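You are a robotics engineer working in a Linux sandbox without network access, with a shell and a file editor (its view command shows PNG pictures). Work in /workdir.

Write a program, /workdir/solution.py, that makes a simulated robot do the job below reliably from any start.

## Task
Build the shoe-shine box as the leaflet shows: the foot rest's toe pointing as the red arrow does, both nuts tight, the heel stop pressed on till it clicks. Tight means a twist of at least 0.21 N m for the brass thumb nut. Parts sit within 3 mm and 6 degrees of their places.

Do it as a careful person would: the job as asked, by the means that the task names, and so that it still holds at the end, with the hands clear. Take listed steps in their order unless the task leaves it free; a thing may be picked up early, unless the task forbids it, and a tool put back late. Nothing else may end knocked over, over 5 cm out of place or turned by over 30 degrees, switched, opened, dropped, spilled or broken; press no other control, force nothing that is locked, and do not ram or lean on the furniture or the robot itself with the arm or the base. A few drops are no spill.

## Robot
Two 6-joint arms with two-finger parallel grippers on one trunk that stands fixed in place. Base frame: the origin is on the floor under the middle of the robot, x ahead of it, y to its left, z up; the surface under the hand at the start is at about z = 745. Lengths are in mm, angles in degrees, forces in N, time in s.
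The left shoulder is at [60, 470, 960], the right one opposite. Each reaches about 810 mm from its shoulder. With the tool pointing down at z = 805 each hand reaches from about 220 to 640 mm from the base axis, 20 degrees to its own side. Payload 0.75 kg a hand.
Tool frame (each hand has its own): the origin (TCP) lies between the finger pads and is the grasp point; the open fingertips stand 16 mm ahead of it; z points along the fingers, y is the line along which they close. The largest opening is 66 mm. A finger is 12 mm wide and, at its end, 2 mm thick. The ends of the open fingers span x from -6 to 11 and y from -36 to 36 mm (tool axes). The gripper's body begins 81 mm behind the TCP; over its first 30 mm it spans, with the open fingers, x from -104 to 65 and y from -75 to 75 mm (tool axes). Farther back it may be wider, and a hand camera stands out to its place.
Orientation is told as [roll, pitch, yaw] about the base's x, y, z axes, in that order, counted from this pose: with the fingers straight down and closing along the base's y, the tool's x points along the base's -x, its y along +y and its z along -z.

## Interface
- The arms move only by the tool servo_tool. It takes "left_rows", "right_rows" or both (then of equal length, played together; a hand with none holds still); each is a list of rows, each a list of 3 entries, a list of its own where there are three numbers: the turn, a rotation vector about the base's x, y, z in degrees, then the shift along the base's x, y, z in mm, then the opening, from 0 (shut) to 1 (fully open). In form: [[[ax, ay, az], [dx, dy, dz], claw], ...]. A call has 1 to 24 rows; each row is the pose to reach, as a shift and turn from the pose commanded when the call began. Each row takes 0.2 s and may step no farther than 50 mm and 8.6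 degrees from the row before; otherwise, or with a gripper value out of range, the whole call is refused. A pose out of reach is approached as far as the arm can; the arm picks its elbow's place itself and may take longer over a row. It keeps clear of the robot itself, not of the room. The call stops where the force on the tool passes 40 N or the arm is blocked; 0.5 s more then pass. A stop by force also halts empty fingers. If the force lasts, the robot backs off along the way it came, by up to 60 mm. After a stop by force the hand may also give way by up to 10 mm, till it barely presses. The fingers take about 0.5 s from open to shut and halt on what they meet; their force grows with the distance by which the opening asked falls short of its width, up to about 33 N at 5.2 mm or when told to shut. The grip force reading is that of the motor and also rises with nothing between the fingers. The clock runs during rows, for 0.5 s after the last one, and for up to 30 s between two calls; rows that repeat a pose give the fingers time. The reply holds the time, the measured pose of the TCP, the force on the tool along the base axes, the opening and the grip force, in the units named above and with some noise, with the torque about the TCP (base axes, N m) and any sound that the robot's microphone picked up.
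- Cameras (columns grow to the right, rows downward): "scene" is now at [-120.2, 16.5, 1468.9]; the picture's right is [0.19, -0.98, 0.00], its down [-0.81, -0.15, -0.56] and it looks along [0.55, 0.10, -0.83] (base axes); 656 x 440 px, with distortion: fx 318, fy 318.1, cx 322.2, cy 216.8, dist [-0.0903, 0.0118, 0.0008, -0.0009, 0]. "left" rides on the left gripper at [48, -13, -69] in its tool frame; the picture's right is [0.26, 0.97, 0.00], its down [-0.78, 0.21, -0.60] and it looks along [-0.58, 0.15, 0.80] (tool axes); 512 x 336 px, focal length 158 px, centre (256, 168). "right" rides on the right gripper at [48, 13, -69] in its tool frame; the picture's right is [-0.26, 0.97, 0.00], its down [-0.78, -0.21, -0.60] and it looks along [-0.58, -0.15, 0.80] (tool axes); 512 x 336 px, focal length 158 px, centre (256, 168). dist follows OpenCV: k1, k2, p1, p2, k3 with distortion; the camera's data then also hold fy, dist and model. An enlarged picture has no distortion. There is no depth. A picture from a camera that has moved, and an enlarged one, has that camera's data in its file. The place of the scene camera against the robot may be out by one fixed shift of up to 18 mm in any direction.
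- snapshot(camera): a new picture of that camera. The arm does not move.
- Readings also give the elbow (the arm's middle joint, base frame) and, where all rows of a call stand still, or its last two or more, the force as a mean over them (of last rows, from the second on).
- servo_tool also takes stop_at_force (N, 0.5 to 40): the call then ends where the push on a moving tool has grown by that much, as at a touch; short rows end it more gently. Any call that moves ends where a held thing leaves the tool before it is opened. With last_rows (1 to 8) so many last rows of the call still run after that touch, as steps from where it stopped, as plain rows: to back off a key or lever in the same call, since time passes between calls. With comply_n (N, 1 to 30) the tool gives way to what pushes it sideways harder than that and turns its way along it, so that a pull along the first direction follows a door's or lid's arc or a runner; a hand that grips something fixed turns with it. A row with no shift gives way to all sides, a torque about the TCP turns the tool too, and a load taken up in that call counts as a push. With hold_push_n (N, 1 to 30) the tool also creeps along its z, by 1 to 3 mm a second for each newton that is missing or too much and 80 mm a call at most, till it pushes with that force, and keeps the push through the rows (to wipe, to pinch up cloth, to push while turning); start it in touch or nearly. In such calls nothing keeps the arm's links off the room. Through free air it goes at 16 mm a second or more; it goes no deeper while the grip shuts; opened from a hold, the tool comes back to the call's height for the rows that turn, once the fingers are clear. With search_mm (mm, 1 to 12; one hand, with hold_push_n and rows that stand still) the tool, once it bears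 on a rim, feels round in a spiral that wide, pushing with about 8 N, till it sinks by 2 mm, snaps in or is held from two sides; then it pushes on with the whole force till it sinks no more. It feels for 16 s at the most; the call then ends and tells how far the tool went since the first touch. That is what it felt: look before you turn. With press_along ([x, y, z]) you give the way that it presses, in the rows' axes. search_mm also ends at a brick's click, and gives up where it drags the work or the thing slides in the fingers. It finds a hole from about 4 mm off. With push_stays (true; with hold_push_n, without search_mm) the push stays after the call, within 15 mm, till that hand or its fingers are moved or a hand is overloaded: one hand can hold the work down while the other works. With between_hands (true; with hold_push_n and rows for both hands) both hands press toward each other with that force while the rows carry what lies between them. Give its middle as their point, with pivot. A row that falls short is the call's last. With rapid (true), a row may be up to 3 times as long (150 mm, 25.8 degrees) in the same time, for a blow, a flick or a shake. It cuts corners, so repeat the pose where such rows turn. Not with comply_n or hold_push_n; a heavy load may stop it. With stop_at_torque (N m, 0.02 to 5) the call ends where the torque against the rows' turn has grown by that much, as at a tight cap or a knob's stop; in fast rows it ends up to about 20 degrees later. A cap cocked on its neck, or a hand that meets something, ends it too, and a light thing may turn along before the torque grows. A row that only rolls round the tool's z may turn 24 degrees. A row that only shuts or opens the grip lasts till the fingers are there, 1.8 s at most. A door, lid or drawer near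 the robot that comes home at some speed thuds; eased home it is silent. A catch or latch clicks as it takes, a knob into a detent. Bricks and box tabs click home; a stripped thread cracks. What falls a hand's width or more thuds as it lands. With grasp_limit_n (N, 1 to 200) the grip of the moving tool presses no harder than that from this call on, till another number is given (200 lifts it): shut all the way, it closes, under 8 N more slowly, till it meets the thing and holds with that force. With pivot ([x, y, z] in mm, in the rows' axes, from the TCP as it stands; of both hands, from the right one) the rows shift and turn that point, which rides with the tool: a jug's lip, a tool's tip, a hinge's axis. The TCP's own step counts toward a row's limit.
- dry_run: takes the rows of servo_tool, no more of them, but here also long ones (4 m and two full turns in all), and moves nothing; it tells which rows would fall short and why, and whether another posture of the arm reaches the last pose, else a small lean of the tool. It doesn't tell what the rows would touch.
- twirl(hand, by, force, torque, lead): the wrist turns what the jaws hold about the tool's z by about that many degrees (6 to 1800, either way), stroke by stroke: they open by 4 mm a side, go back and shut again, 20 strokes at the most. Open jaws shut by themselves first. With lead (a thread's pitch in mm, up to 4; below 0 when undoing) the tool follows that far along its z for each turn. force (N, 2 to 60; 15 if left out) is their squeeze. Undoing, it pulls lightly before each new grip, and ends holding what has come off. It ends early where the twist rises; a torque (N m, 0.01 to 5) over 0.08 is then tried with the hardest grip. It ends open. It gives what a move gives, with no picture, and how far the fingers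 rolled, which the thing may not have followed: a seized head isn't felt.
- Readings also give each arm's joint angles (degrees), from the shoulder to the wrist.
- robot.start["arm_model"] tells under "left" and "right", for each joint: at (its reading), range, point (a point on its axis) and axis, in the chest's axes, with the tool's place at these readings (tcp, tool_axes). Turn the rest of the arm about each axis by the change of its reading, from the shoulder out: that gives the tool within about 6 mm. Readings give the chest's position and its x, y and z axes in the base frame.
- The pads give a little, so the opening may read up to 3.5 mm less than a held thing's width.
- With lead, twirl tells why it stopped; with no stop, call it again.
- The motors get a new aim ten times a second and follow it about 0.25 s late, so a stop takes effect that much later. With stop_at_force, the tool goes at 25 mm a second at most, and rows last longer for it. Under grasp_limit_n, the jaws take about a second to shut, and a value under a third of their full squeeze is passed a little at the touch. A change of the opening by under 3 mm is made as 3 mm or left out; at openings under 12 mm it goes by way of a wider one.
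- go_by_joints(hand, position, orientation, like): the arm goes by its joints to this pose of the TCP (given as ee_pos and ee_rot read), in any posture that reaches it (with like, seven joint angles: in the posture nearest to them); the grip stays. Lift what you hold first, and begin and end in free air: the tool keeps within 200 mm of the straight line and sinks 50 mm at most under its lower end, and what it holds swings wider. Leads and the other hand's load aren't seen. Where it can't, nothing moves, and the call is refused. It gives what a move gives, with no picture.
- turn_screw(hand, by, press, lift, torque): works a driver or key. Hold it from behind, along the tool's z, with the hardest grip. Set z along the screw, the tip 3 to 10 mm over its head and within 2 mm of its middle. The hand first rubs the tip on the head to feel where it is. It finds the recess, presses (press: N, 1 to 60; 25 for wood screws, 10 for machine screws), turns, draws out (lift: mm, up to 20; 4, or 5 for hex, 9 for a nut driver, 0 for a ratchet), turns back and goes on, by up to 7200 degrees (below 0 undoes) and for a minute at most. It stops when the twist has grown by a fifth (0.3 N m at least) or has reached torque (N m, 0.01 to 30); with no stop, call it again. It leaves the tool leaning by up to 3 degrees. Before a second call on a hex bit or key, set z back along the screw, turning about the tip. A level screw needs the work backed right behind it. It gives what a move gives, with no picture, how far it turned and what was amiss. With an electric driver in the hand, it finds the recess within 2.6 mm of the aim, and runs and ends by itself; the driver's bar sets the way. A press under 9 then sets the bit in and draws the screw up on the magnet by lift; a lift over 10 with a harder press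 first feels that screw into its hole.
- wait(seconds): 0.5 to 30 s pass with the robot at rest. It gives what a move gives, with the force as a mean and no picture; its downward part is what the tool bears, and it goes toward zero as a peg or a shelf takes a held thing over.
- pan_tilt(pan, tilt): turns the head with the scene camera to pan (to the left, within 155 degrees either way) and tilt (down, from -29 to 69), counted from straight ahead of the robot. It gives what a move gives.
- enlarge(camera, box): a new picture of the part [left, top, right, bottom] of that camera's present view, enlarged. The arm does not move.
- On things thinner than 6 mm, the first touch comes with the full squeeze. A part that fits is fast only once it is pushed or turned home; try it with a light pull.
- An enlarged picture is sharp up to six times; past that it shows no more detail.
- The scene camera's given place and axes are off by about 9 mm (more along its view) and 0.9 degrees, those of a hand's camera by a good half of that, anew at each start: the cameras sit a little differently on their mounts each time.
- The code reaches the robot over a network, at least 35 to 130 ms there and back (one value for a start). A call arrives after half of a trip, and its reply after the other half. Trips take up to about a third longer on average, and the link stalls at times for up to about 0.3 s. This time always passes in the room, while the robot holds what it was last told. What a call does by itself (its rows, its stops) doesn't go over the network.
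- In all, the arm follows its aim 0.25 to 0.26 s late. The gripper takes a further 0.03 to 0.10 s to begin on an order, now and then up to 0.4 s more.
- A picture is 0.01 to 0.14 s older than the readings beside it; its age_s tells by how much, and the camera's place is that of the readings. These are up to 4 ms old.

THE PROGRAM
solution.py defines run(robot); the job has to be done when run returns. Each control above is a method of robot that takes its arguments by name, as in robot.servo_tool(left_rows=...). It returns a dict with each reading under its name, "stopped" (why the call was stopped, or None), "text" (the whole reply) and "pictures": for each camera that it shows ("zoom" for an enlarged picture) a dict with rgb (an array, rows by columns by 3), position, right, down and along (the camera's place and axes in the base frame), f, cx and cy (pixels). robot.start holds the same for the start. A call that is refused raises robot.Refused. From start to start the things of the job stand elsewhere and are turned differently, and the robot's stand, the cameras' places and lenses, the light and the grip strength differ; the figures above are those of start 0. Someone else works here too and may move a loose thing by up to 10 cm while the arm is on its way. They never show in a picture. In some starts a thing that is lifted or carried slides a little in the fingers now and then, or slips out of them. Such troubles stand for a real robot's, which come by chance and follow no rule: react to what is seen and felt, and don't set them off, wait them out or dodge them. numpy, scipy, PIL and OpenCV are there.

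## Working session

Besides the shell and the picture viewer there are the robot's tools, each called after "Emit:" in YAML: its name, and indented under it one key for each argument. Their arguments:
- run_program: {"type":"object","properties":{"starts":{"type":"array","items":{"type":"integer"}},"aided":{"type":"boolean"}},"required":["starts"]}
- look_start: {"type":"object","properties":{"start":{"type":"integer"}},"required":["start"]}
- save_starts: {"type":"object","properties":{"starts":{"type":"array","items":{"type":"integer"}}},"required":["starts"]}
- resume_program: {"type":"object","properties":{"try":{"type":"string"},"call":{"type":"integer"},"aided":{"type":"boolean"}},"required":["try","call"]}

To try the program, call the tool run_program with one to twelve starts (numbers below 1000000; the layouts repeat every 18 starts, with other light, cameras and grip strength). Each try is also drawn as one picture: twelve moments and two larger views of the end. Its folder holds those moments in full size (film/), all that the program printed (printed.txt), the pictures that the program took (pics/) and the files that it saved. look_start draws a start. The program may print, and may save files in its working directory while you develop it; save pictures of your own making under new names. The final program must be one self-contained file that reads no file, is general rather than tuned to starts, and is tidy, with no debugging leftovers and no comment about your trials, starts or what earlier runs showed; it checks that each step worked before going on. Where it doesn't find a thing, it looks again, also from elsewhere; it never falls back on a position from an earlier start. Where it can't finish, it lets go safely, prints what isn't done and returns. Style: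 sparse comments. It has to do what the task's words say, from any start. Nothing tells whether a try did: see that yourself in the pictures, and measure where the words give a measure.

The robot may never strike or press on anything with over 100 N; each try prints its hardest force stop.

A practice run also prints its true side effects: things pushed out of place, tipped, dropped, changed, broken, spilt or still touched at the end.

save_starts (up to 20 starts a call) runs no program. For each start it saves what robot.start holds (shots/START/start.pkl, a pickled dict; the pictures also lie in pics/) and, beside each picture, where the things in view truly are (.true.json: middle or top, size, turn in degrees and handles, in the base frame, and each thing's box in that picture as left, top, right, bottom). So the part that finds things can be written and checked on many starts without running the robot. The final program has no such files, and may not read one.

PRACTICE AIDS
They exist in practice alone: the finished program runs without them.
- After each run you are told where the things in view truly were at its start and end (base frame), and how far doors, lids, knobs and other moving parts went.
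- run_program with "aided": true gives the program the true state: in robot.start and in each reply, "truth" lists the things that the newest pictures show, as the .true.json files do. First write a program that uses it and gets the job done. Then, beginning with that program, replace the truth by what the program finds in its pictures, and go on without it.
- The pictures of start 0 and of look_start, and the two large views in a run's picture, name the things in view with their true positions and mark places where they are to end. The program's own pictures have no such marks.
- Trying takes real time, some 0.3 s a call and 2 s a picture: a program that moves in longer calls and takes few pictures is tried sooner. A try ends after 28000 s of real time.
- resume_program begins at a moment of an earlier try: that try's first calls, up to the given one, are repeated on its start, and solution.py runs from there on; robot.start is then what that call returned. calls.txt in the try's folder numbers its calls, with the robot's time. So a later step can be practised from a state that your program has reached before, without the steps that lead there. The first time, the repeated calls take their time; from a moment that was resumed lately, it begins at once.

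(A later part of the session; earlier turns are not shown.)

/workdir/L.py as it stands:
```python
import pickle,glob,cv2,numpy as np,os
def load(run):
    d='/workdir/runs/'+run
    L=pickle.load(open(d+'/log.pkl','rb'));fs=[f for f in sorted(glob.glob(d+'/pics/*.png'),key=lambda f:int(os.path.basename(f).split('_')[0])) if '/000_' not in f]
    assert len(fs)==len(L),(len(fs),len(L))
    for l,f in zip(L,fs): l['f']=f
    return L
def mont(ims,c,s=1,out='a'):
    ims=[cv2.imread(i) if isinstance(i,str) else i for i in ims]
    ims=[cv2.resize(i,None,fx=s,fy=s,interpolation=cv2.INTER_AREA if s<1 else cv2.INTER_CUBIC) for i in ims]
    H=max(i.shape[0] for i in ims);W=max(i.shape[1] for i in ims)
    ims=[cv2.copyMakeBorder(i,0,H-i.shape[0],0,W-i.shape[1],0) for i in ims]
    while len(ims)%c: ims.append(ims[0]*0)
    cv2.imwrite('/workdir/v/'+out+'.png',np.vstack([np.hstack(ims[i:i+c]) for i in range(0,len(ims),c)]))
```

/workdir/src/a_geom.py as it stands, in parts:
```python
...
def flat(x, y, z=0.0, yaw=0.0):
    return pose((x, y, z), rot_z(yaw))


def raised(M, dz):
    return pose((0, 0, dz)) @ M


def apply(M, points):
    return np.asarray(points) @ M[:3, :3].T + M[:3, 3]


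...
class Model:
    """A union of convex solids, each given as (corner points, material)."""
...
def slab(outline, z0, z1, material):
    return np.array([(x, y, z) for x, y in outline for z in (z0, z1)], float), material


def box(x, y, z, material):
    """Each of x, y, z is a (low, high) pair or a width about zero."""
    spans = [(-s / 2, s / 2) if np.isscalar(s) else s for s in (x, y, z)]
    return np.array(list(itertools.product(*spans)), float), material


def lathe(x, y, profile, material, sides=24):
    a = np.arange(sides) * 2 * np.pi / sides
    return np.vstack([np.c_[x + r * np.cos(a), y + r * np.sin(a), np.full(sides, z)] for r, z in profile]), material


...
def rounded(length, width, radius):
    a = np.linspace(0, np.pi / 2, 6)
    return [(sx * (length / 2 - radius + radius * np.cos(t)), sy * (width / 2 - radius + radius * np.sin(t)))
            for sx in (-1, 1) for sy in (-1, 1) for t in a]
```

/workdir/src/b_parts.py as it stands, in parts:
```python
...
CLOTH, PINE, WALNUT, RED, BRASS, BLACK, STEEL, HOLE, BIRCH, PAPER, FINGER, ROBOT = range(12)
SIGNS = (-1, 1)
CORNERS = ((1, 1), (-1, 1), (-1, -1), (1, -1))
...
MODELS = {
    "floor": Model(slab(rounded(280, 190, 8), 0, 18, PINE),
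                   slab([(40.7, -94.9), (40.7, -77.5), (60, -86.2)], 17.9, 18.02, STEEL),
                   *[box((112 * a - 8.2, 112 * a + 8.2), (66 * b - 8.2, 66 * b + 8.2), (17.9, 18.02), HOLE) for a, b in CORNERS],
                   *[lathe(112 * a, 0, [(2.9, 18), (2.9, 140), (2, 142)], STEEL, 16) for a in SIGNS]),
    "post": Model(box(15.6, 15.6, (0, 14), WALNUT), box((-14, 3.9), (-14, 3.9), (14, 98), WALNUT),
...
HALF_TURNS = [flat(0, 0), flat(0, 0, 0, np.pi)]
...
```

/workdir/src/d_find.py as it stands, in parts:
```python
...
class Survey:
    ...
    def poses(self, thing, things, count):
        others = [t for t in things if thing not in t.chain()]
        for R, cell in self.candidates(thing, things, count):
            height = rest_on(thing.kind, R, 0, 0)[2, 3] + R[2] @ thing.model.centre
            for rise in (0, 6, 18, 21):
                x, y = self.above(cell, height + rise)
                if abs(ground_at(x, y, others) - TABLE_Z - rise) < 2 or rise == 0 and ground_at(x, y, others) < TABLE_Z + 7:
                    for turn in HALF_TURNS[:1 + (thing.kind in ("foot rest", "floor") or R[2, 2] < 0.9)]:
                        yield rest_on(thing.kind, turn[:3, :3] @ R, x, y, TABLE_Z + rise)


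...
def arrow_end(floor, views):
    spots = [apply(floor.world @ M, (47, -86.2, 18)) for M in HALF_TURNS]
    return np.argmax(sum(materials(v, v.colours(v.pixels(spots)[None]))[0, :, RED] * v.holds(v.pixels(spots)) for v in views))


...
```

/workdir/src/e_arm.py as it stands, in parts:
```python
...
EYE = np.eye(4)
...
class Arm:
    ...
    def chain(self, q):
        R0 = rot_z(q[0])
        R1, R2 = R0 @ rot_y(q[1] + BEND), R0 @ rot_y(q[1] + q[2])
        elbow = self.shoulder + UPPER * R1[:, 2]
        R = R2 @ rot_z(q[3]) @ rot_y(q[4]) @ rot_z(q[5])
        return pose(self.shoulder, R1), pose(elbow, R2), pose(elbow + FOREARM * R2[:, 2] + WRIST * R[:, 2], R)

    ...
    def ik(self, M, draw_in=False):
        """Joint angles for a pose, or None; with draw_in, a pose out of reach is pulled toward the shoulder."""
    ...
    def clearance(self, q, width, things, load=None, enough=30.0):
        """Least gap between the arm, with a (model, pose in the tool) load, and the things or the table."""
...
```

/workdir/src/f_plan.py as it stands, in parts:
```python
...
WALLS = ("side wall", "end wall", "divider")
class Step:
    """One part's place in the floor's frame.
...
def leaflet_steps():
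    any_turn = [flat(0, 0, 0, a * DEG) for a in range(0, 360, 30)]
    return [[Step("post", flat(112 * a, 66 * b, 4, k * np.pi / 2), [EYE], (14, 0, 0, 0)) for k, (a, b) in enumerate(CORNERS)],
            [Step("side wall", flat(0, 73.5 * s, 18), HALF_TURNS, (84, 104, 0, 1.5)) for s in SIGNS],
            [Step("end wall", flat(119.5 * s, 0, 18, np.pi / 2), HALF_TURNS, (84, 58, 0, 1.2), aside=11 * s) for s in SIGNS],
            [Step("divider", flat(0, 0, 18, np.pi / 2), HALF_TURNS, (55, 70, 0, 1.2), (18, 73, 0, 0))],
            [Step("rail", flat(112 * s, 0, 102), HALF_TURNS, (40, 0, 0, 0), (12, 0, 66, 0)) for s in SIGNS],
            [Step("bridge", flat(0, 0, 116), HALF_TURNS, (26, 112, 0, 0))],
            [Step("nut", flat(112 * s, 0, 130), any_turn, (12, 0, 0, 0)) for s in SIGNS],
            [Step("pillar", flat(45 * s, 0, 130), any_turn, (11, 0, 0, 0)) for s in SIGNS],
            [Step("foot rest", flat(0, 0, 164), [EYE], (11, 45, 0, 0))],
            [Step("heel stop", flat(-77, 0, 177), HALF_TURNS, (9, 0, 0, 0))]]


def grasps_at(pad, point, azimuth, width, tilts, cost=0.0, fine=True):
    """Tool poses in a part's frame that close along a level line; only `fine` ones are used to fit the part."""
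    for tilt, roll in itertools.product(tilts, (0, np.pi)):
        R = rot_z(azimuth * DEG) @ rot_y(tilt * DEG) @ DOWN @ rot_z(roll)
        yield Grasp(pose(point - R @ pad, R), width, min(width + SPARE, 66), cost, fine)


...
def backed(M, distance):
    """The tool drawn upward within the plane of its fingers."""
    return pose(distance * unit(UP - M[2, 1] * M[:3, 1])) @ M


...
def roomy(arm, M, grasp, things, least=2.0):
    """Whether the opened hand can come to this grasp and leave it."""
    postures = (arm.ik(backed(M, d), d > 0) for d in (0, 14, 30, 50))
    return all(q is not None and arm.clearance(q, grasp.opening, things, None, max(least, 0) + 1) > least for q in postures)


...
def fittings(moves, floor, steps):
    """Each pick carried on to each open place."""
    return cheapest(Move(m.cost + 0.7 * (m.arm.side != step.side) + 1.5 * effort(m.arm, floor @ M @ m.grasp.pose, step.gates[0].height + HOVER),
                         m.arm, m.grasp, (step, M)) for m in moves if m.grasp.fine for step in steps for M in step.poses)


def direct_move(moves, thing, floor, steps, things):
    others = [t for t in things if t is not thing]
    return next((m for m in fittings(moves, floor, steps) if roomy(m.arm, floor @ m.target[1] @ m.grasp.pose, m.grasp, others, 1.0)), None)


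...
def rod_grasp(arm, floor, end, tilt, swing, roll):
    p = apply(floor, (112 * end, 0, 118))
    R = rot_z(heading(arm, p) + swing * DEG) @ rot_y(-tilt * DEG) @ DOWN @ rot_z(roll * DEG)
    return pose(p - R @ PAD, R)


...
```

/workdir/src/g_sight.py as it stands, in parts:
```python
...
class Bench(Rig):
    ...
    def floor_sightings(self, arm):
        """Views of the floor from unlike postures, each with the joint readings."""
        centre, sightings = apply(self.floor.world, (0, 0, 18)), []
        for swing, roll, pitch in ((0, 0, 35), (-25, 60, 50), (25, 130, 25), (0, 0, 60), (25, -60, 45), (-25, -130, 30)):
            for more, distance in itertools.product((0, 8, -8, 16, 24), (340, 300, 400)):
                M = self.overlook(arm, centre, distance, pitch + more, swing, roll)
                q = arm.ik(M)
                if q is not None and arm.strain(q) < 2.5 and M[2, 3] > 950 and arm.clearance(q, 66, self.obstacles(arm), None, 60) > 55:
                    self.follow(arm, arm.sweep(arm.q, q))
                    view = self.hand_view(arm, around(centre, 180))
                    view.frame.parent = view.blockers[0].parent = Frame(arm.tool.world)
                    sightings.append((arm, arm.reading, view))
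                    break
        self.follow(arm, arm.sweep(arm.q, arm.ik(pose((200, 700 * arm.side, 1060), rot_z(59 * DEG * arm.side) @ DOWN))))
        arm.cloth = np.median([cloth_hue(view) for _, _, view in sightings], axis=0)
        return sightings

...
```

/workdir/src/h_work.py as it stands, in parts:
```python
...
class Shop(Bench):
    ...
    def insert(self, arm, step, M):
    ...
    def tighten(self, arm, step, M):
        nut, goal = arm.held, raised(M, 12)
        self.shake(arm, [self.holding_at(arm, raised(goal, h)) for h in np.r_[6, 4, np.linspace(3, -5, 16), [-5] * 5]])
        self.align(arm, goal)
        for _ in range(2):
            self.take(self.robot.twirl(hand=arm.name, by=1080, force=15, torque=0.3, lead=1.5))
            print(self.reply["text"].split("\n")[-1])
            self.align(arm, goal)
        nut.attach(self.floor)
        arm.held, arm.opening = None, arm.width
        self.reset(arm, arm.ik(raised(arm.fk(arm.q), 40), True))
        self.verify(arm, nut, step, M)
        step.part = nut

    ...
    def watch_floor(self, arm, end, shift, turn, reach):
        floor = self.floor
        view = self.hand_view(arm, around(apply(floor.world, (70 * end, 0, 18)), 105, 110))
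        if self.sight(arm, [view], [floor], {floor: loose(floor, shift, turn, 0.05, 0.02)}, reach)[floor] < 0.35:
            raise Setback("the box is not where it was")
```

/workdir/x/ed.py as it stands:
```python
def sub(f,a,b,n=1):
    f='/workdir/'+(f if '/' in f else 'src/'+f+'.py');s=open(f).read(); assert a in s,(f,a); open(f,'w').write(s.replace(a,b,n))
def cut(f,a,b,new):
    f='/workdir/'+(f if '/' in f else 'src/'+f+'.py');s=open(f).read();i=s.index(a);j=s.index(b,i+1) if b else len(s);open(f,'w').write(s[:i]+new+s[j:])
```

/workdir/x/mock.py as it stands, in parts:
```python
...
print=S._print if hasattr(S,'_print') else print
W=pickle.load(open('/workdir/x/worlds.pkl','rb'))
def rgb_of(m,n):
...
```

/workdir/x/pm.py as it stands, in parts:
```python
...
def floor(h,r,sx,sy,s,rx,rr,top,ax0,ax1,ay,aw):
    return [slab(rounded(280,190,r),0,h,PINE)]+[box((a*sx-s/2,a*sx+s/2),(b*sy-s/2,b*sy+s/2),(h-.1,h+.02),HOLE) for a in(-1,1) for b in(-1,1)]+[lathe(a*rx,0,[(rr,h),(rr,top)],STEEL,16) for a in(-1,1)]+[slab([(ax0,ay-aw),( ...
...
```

```bash
cd /workdir && cut -c1-200 runs/017_start14/log.txt | awk '$1>=260 && $1<=286' | grep -v "rack\|brid\|foot\|rail\|pill\|nut\|heel"; cut -c1-200 runs/017_start14/log.txt | awk '$1>=49 && $1<=83' | grep -v "rack\|brid\|foot\|rail\|pill\|nut\|heel"
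```

```text
 260    fit#170 floo:0.76/219 post:0.80/195 | T[3.0 1.2 3.0 0.3 -0.4 -0.4]
 260    fit#171 floo:0.75/72 | T[0.2 0.1 0.2 0.0 0.0 -0.1]
 260    fit#172 floo:0.70/558 post:0.79/600 post:0.81/194 | T[0.6 0.5 1.5 -0.2 -0.1 -0.2] post[0.3 -0.1 -0.2 -0.1 0.0 -0.1] floo[0.0 -0.0 0.0 -0.0 -0.0 -0.0]
 260      PLACED post [0.2 0.4 0.3 0.1 -0.3 0.0] 0.79
 260  CK
 260  approach L post(783.8 241.5 745.0 y-3.3 t0.0) g(-12.4 -0.0 80.5 y180.0 t60.0) t419 c78
 262   inspect L post(783.8 241.5 745.0 y-3.3 t0.0) t428 c78
 263    fit#173 post:0.24/299 | post[-0.4 0.2 0.2 0.1 0.0 -14.7]
 263    fit#174 post:0.30/239 | post[-0.1 2.6 -0.0 -0.0 -0.0 0.1]
 263    fit#175 post:0.30/239 | T[0.0 -0.0 -0.0 -0.1 0.0 -0.2] post[-0.1 -0.1 -0.0 0.0 -0.0 -0.3]
 263    -> False
 263   -> False
 263  CK
 263  approach L post(781.0 242.3 745.2 y71.8 t0.1) g(0.0 7.5 88.2 y-90.0 t55.0) t428 c80
 265   inspect L post(781.0 242.3 745.2 y71.8 t0.1) t438 c80
 266    fit#176 post:0.33/234 | post[1.0 3.1 -0.1 0.0 -0.0 -0.3]
 266    fit#177 post:0.33/235 | post[-0.0 0.0 -0.0 0.0 -0.0 0.0]
 266    fit#178 post:0.33/235 | T[0.0 -0.0 -0.0 0.0 -0.1 -0.0] post[0.0 -0.1 0.0 0.0 -0.0 -0.0]
 266    -> True
 266   -> True
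 266  pick L post(778.4 244.2 745.1 y71.5 t0.1) g(0.0 7.5 88.2 y-90.0 t55.0) t438 c81
 268     mv miss [-1.13  0.59 -1.38] [-0.18  0.3   0.2 ] F [10.3 -3.8 -1.9] w 39.8
 269     mv miss [-0.02 -0.17  0.31] [-0.42  0.08  0.15] F [-7.   2.8  2.2] w 39.8
 272  PRINT Setback: the fingers missed the post
 272  recover t446 c81
 272   resurvey t446 c81
 272    park L t446 c81
 274    park R t453 c81
 282    fit#179 floo:0.79/194 post:0.58/207 post:0.70/152 post:0.78/140 | floo[-0.2 -1.0 0.7 -0.0 0.2 0.1]
 282    fit#185 post:0.48/139 | post[2.4 -7.4 0.0 0.0 0.0 5.1]
 282    search t460 c82
 282  CK
 282  approach L post(786.2 244.1 745.1 y76.6 t0.1) g(0.0 7.5 96.2 y-90.0 t55.0) t460 c83
 284   inspect L post(786.2 244.1 745.1 y76.6 t0.1) t470 c83
 285    fit#191 post:0.26/253 | post[-5.0 3.5 0.1 -0.0 -0.0 -1.4]
 285    fit#192 post:0.26/255 | post[2.0 -0.8 0.1 0.0 0.0 8.8]
 286    -> False
 286   -> False
 286  CK
 286  PRINT Setback: a post can't be taken
 286  recover t470 c85
 286   resurvey t470 c85
 286    park L t470 c85
  49   fit#8 floo:0.77/314 | T[-8.0 1.4 1.4 -0.9 -2.5 4.9]
  49   fit#9 floo:0.80/274 | T[6.1 5.8 0.5 -1.9 1.6 5.1]
  49   fit#10 floo:0.75/245 | T[-5.3 6.5 0.1 -3.1 -0.2 4.7]
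  49   fit#11 floo:0.82/346 | T[-8.0 1.6 -0.4 -0.6 -2.5 5.0]
  49   fit#12 floo:0.87/293 | T[3.4 -6.4 0.2 2.5 0.8 5.0]
  49   fit#13 floo:0.81/234 | T[-8.0 -5.7 1.3 1.3 -2.1 4.6]
  49   fit#14 floo:0.68/315 | T[-10.1 0.1 3.8 2.6 -0.4 -2.2]
  49   fit#15 floo:0.85/253 | T[6.7 10.7 6.0 -1.3 -0.4 -3.7]
  49   fit#16 floo:0.86/214 | T[-2.2 3.1 10.4 0.4 -2.8 -2.5]
  49   fit#17 floo:0.84/237 | T[-8.6 4.6 5.4 1.4 -0.5 -3.7]
  49   fit#18 floo:0.87/279 | T[-6.4 -4.9 7.4 0.5 1.2 -3.9]
  49   fit#19 floo:0.75/236 | T[-1.3 -14.1 -0.6 1.9 2.0 -2.1]
  49   fit#20 floo:0.77/314 | T[-0.5 -0.1 -0.0 -0.1 -0.0 0.1]
  49   fit#21 floo:0.81/274 | T[-0.3 0.0 -0.1 -0.3 0.2 0.1]
  49   fit#22 floo:0.75/246 | T[-0.3 -0.5 0.5 -0.0 0.1 0.0]
  49   fit#23 floo:0.82/346 | T[0.2 -0.6 -0.0 -0.2 0.0 -0.0]
  49   fit#24 floo:0.87/294 | T[-0.5 1.0 0.7 -0.2 -0.1 -0.1]
  49   fit#25 floo:0.81/236 | T[0.2 -0.5 0.0 0.1 -0.2 0.1]
  49   fit#26 floo:0.68/315 | T[-1.1 -0.2 -0.5 -0.1 0.1 0.0]
  49   fit#27 floo:0.84/255 | T[0.2 0.3 0.5 0.0 -0.2 0.2]
  49   fit#28 floo:0.88/213 | T[0.1 -0.3 0.6 -0.0 -0.2 -0.3]
  49   fit#29 floo:0.84/237 | T[0.1 1.2 0.1 0.2 -0.0 -0.0]
  49   fit#30 floo:0.87/279 | T[-1.0 0.3 0.3 0.1 0.1 -0.1]
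  49   fit#31 floo:0.75/235 | T[0.4 -0.5 0.3 -0.1 -0.1 0.1]
  49   fit#32 floo:0.78/314 | T[-0.5 -0.2 -0.1 -0.1 -0.0 0.1]
  49   fit#33 floo:0.81/269 | T[-0.3 0.3 -0.0 -0.2 0.1 0.0]
  49   fit#34 floo:0.76/246 | T[-0.1 -0.6 0.4 -0.0 0.1 -0.1]
  49   fit#35 floo:0.83/345 | T[0.2 -0.5 0.1 -0.2 0.0 -0.1]
  49   fit#36 floo:0.87/294 | T[-0.4 0.7 0.6 -0.2 -0.1 -0.1]
  49   fit#37 floo:0.82/237 | T[0.2 -0.6 0.0 0.1 -0.2 0.1]
  49   fit#38 floo:0.68/316 | T[-0.7 -0.3 -0.3 -0.1 0.0 0.0]
  49   fit#39 floo:0.85/254 | T[0.1 -0.2 0.6 0.0 -0.2 0.2]
  49   fit#40 floo:0.87/214 | T[-0.2 -0.2 0.4 -0.1 -0.1 -0.3]
  49   fit#41 floo:0.84/238 | T[0.3 0.8 0.1 0.2 -0.0 0.0]
  49   fit#42 floo:0.88/279 | T[-0.7 0.2 0.2 0.1 0.1 -0.1]
  49   fit#43 floo:0.76/236 | T[0.5 -0.2 0.4 -0.1 -0.1 0.1]
  49  search t82 c12
  49  CK
  49  bring_floor L t82 c12
  49   approach L post(457.7 173.6 779.2 y52.3 t77.8) g(-12.5 0.0 79.9 y0.0 t80.0) t82 c16
  51    inspect L post(457.7 173.6 779.2 y52.3 t77.8) t94 c16
  52     fit#44 post:0.20/209 | post[-7.4 0.8 4.2 0.6 4.2 -7.4]
  52     fit#45 post:0.51/317 | post[1.2 -0.4 -2.7 1.6 0.8 7.8]
  53  PRINT Setback: the post is not where it was
  53  recover t94 c18
  53   resurvey t94 c18
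  53    park L t94 c18
  55    park R t102 c18
  61    fit#46 floo:0.83/346 | floo[0.0 -0.1 0.1 0.0 0.1 0.1]
  61    fit#52 post:0.67/164 | post[0.2 -0.1 0.0 0.0 -0.0 -0.5]
  61    fit#53 post:0.59/168 | post[1.1 0.3 0.0 -0.0 -0.0 -0.2]
  61    fit#54 post:0.57/254 | post[0.1 0.0 0.0 0.0 0.0 -1.5]
  61    search t102 c20
  61  CK
  61  bring_floor L t102 c20
  61   approach L post(458.0 174.7 779.7 y51.5 t76.9) g(-12.5 0.0 79.9 y0.0 t80.0) t102 c23
  63    inspect L post(458.0 174.7 779.7 y51.5 t76.9) t114 c23
  64     fit#60 post:0.34/282 | post[-3.9 2.3 5.6 0.3 2.8 0.5]
  64     fit#61 post:0.61/156 | post[-0.0 -0.3 0.5 -0.1 0.0 -0.1]
  64     fit#62 post:0.63/154 | T[-0.0 -0.0 -0.0 0.0 0.0 -0.0] post[0.3 -0.5 -0.0 -0.4 -0.1 0.9]
  64     -> False
  64    -> False
  64  CK
  64  bring_floor L t114 c23
  64   approach L post(458.7 181.8 780.9 y141.8 t74.7) g(0.0 12.6 77.7 y-90.0 t70.0) t114 c26
  65    inspect L post(458.7 181.8 780.9 y141.8 t74.7) t117 c26
  66     fit#63 post:0.62/141 | post[-0.9 3.7 -0.1 3.6 0.8 0.9]
  66     fit#64 post:0.62/141 | post[-0.4 0.9 -0.2 0.5 -0.0 -1.6]
  67  PRINT Setback: the post is not where it was
  67  recover t117 c28
  67   resurvey t117 c28
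  67    park L t117 c28
  68    park R t125 c28
  74    fit#65 floo:0.83/346 | floo[0.0 -0.1 0.1 0.0 0.1 0.0]
  74    fit#71 post:0.68/164 | post[0.1 -0.1 0.0 0.0 -0.0 0.2]
  74    fit#72 post:0.59/167 | post[1.0 0.3 0.0 -0.0 -0.0 -0.3]
  74    fit#73 post:0.56/253 | post[0.1 0.0 0.0 0.0 0.0 -0.3]
  74    search t125 c31
  74  CK
  74  bring_floor L t125 c31
  74   approach L post(457.9 174.6 779.8 y52.1 t77.1) g(-12.5 0.0 79.9 y0.0 t80.0) t125 c34
  76    inspect L post(457.9 174.6 779.8 y52.1 t77.1) t138 c34
  77     fit#79 post:0.40/225 | post[-5.5 1.4 5.3 0.0 3.2 0.6]
  77     fit#80 post:0.56/320 | post[0.3 0.1 -0.1 0.0 -0.2 0.0]
  78     -> False
  78    -> False
  78  CK
  78  bring_floor L t138 c36
  78   approach L post(509.6 265.7 754.0 y-116.5 t74.0) g(-4.6 0.0 89.8 y0.0 t40.0) t138 c41
  80    inspect L post(509.6 265.7 754.0 y-116.5 t74.0) t154 c41
  81     fit#81 post:0.38/222 | post[-1.9 0.9 0.9 0.3 2.4 3.1]
  81     fit#82 post:0.59/304 | post[0.1 -0.1 -0.1 -0.0 -0.1 0.4]
  81     fit#83 post:0.59/305 | T[0.0 -0.0 0.0 0.0 -0.0 0.0] post[0.0 -0.0 0.0 -0.0 0.0 0.0]
  81     -> False
  81    -> False
  81  CK
  81  bring_floor L t154 c42
  81   approach L post(510.2 265.1 756.3 y66.9 t76.6) g(4.6 -0.0 89.8 y180.0 t40.0) t154 c47
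  82    inspect L post(510.2 265.1 756.3 y66.9 t76.6) t160 c47
  83     fit#84 post:0.68/304 | post[-0.1 0.0 0.0 -0.0 -0.0 0.0]
  83     fit#85 post:0.67/305 | post[0.0 0.0 0.0 0.0 -0.0 -0.1]
  83     fit#86 post:0.68/304 | T[-0.0 -0.0 -0.0 0.0 0.0 0.0] post[-0.0 -0.0 -0.0 -0.0 0.0 0.1]
  83     -> True
  83    -> True
  83   pick L post(510.2 265.0 756.1 y66.9 t76.7) g(4.6 -0.0 89.8 y180.0 t40.0) t160 c47
```

```bash
cd /workdir && python3 -c "
import L
d='runs/017_start14/ov/'
L.mont([d+f for f in ['173_0.jpg','178_0.jpg','192_0.jpg','045_0.jpg','062_0.jpg','064_0.jpg']],3,1.1)"
```

```text
(no output)
```

View /workdir/v/a.png

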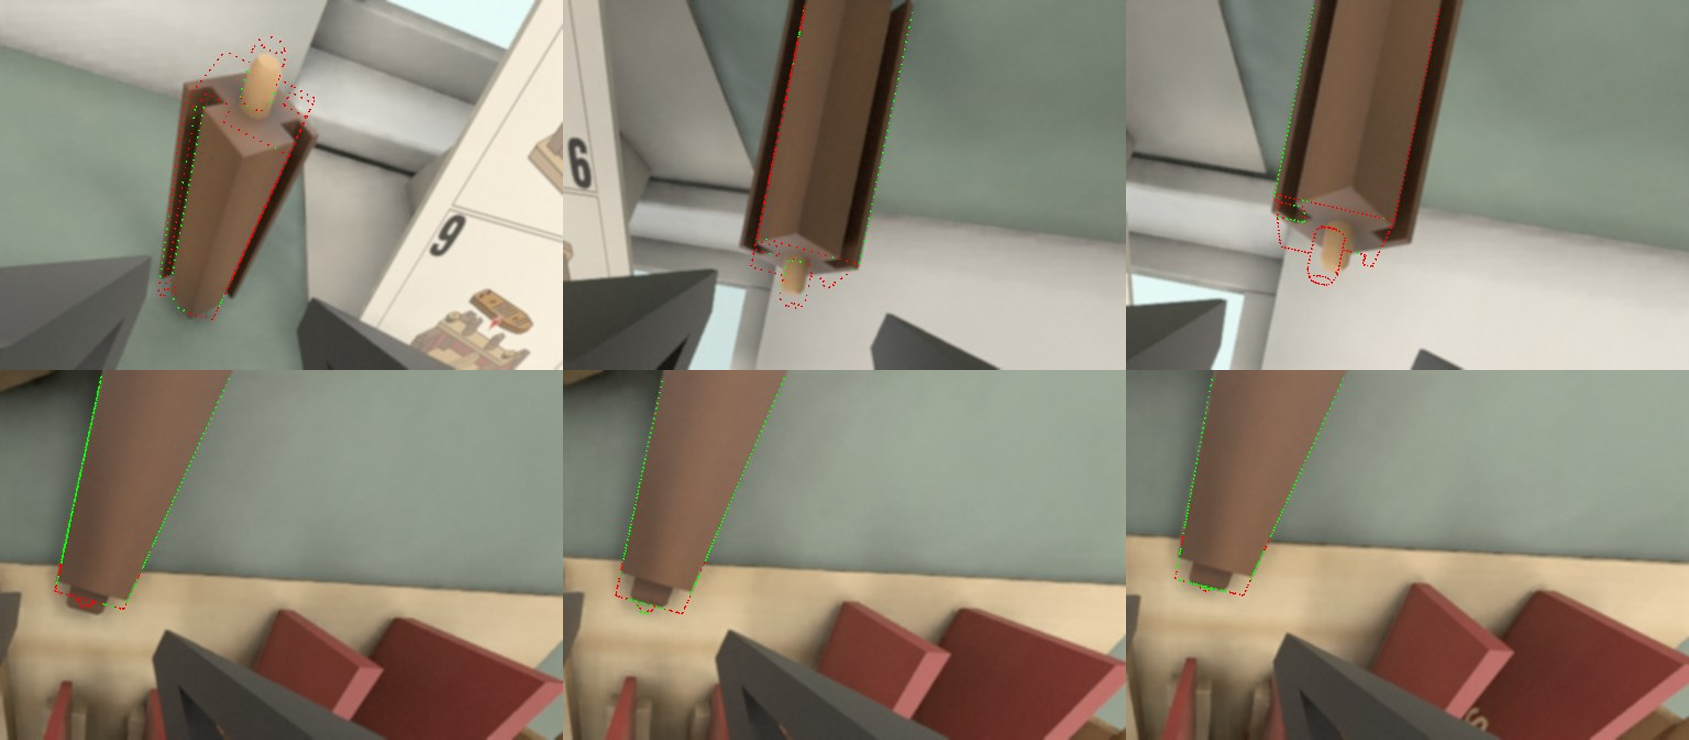

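```bash
cd /workdir && cat x/ed.py && cat > /tmp/p1.py <<'E'
import sys; sys.path.insert(0,'/workdir/x')
from ed import *
sub('b_parts','''    "floor": Model(slab(rounded(280, 190, 8), 0, 18, PINE),
                   slab([(40.7, -94.9), (40.7, -77.5), (60, -86.2)], 17.9, 18.02, STEEL),
                   *[box((112 * a - 8.2, 112 * a + 8.2), (66 * b - 8.2, 66 * b + 8.2), (17.9, 18.02), HOLE) for a, b in CORNERS],
                   *[lathe(112 * a, 0, [(2.9, 18), (2.9, 140), (2, 142)], STEEL, 16) for a in SIGNS]),''',
'''    "floor": Model(slab(rounded(280, 190, 8), 3, 21, PINE), box(200, 120, (0, 3), HOLE),
                   slab([(40.7, -94.9), (40.7, -77.5), (60, -86.2)], 20.9, 21.02, STEEL),
                   *[box((112 * a - 8.2, 112 * a + 8.2), (66 * b - 8.2, 66 * b + 8.2), (20.9, 21.02), HOLE) for a, b in CORNERS],
                   *[lathe(112 * a, 0, [(2.9, 21), (2.9, 141.8), (2.1, 143)], STEEL, 16) for a in SIGNS]),''')
sub('d_find','for rise in (0, 6, 18, 21):','for rise in (0, 6, 21):')
sub('d_find','(47, -86.2, 18)','(47, -86.2, 21)')
cut('f_plan','    return [[Step("post"','\n\n\ndef grasps_at','''    return [[Step("post", flat(112 * a, 66 * b, 7, k * np.pi / 2), [EYE], (14, 0, 0, 0)) for k, (a, b) in enumerate(CORNERS)],
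            [Step("side wall", flat(0, 73.5 * s, 21), HALF_TURNS, (84, 104, 0, 1.5)) for s in SIGNS],
            [Step("end wall", flat(119.5 * s, 0, 21, np.pi / 2), HALF_TURNS, (84, 58, 0, 1.2), aside=11 * s) for s in SIGNS],
            [Step("divider", flat(0, 0, 21, np.pi / 2), HALF_TURNS, (55, 70, 0, 1.2), (18, 73, 0, 0))],
            [Step("rail", flat(112 * s, 0, 105), HALF_TURNS, (38, 0, 0, 0), (12, 0, 66, 0)) for s in SIGNS],
            [Step("bridge", flat(0, 0, 119), HALF_TURNS, (24, 112, 0, 0))],
            [Step("nut", flat(112 * s, 0, 133), any_turn, (10, 0, 0, 0)) for s in SIGNS],
            [Step("pillar", flat(45 * s, 0, 133), any_turn, (11, 0, 0, 0)) for s in SIGNS],
            [Step("foot rest", flat(0, 0, 167), [EYE], (11, 45, 0, 0))],
            [Step("heel stop", flat(-77, 0, 180), HALF_TURNS, (9, 0, 0, 0))]]''')
sub('f_plan','(112 * end, 0, 118)','(112 * end, 0, 120)')
sub('f_plan','''    postures = (arm.ik(backed(M, d), d > 0) for d in (0, 14, 30, 50))
    return all(q is not None and arm.clearance(q, grasp.opening, things, None, max(least, 0) + 1) > least for q in postures)''',
'''    postures = ((arm.ik(backed(M, d), d > 0), grasp.opening) for d in (0, 14, 30, 50))
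    return all(q is not None and arm.clearance(q, width, things, None, max(least, 0) + 1) > least
               for q, width in itertools.chain(postures, [(arm.ik(M), grasp.width)]))''')
sub('f_plan','''    """Whether the opened hand can come to this grasp and leave it."""''','''    """Whether the hand can come to this grasp, shut there and leave."""''')
sub('f_plan','''    return next((m for m in fittings(moves, floor, steps) if roomy(m.arm, floor @ m.target[1] @ m.grasp.pose, m.grasp, others, 1.0)), None)''',
'''    return next((m for least in (5.5, 1)[thing.kind not in WALLS:] for m in fittings(moves, floor, steps)
                 if roomy(m.arm, floor @ m.target[1] @ m.grasp.pose, m.grasp, others, least)), None)''')
sub('g_sight','apply(self.floor.world, (0, 0, 18)), []','apply(self.floor.world, (0, 0, 21)), []')
sub('h_work','(70 * end, 0, 18)','(70 * end, 0, 21)')
sub('h_work','raised(M, 12)\n','raised(M, 10)\n')
E
python3 /tmp/p1.py; grep -n "18" src/[d-i]*.py | grep -v "180" | cut -c1-160
```

```text
def sub(f,a,b,n=1):
    f='/workdir/'+(f if '/' in f else 'src/'+f+'.py');s=open(f).read(); assert a in s,(f,a); open(f,'w').write(s.replace(a,b,n))
def cut(f,a,b,new):
    f='/workdir/'+(f if '/' in f else 'src/'+f+'.py');s=open(f).read();i=s.index(a);j=s.index(b,i+1) if b else len(s);open(f,'w').write(s[:i]+new+s[j:])
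src/e_arm.py:11:BASE_PLATE = Frame(np.eye(4), model=Model(box((-200, 183), 1200, (700, 838), ROBOT), step=20.0))
src/e_arm.py:156:        near_limit = np.maximum(1 - np.minimum(q - JOINT_LOW, JOINT_HIGH - q) / (np.array([1, 5, 28, 25, 18, 12]) * DEG), 0)
src/e_arm.py:191:        free = [[k for k, q in enumerate(side) if self.clearance(q, self.opening, things, load, 19) > 18] for side in (up, down)]
src/e_arm.py:193:            across = self.sweep(up[i], down[j], 18)
src/e_arm.py:194:            if all(self.clearance(q, self.opening, things, load, 19) > 18 for q in across[len(across) // 2::-1] + across[len(across) // 2:]):
src/f_plan.py:30:            [Step("divider", flat(0, 0, 21, np.pi / 2), HALF_TURNS, (55, 70, 0, 1.2), (18, 73, 0, 0))],
src/f_plan.py:60:        "bridge": [((x, 0, 8.5), 0, 40, some, abs(x) / 25, abs(x) < 30) for x in (-75, -18, 0, 18, 75)],
src/f_plan.py:175:            if room[k] > thing.model.radius + 18 or all(gap(thing.model, M, model, W, 19) > 18 for model, W in taken):
src/h_work.py:49:        for arm, distance in itertools.product(arms, (1, 8, 18, 30, 45)):
```

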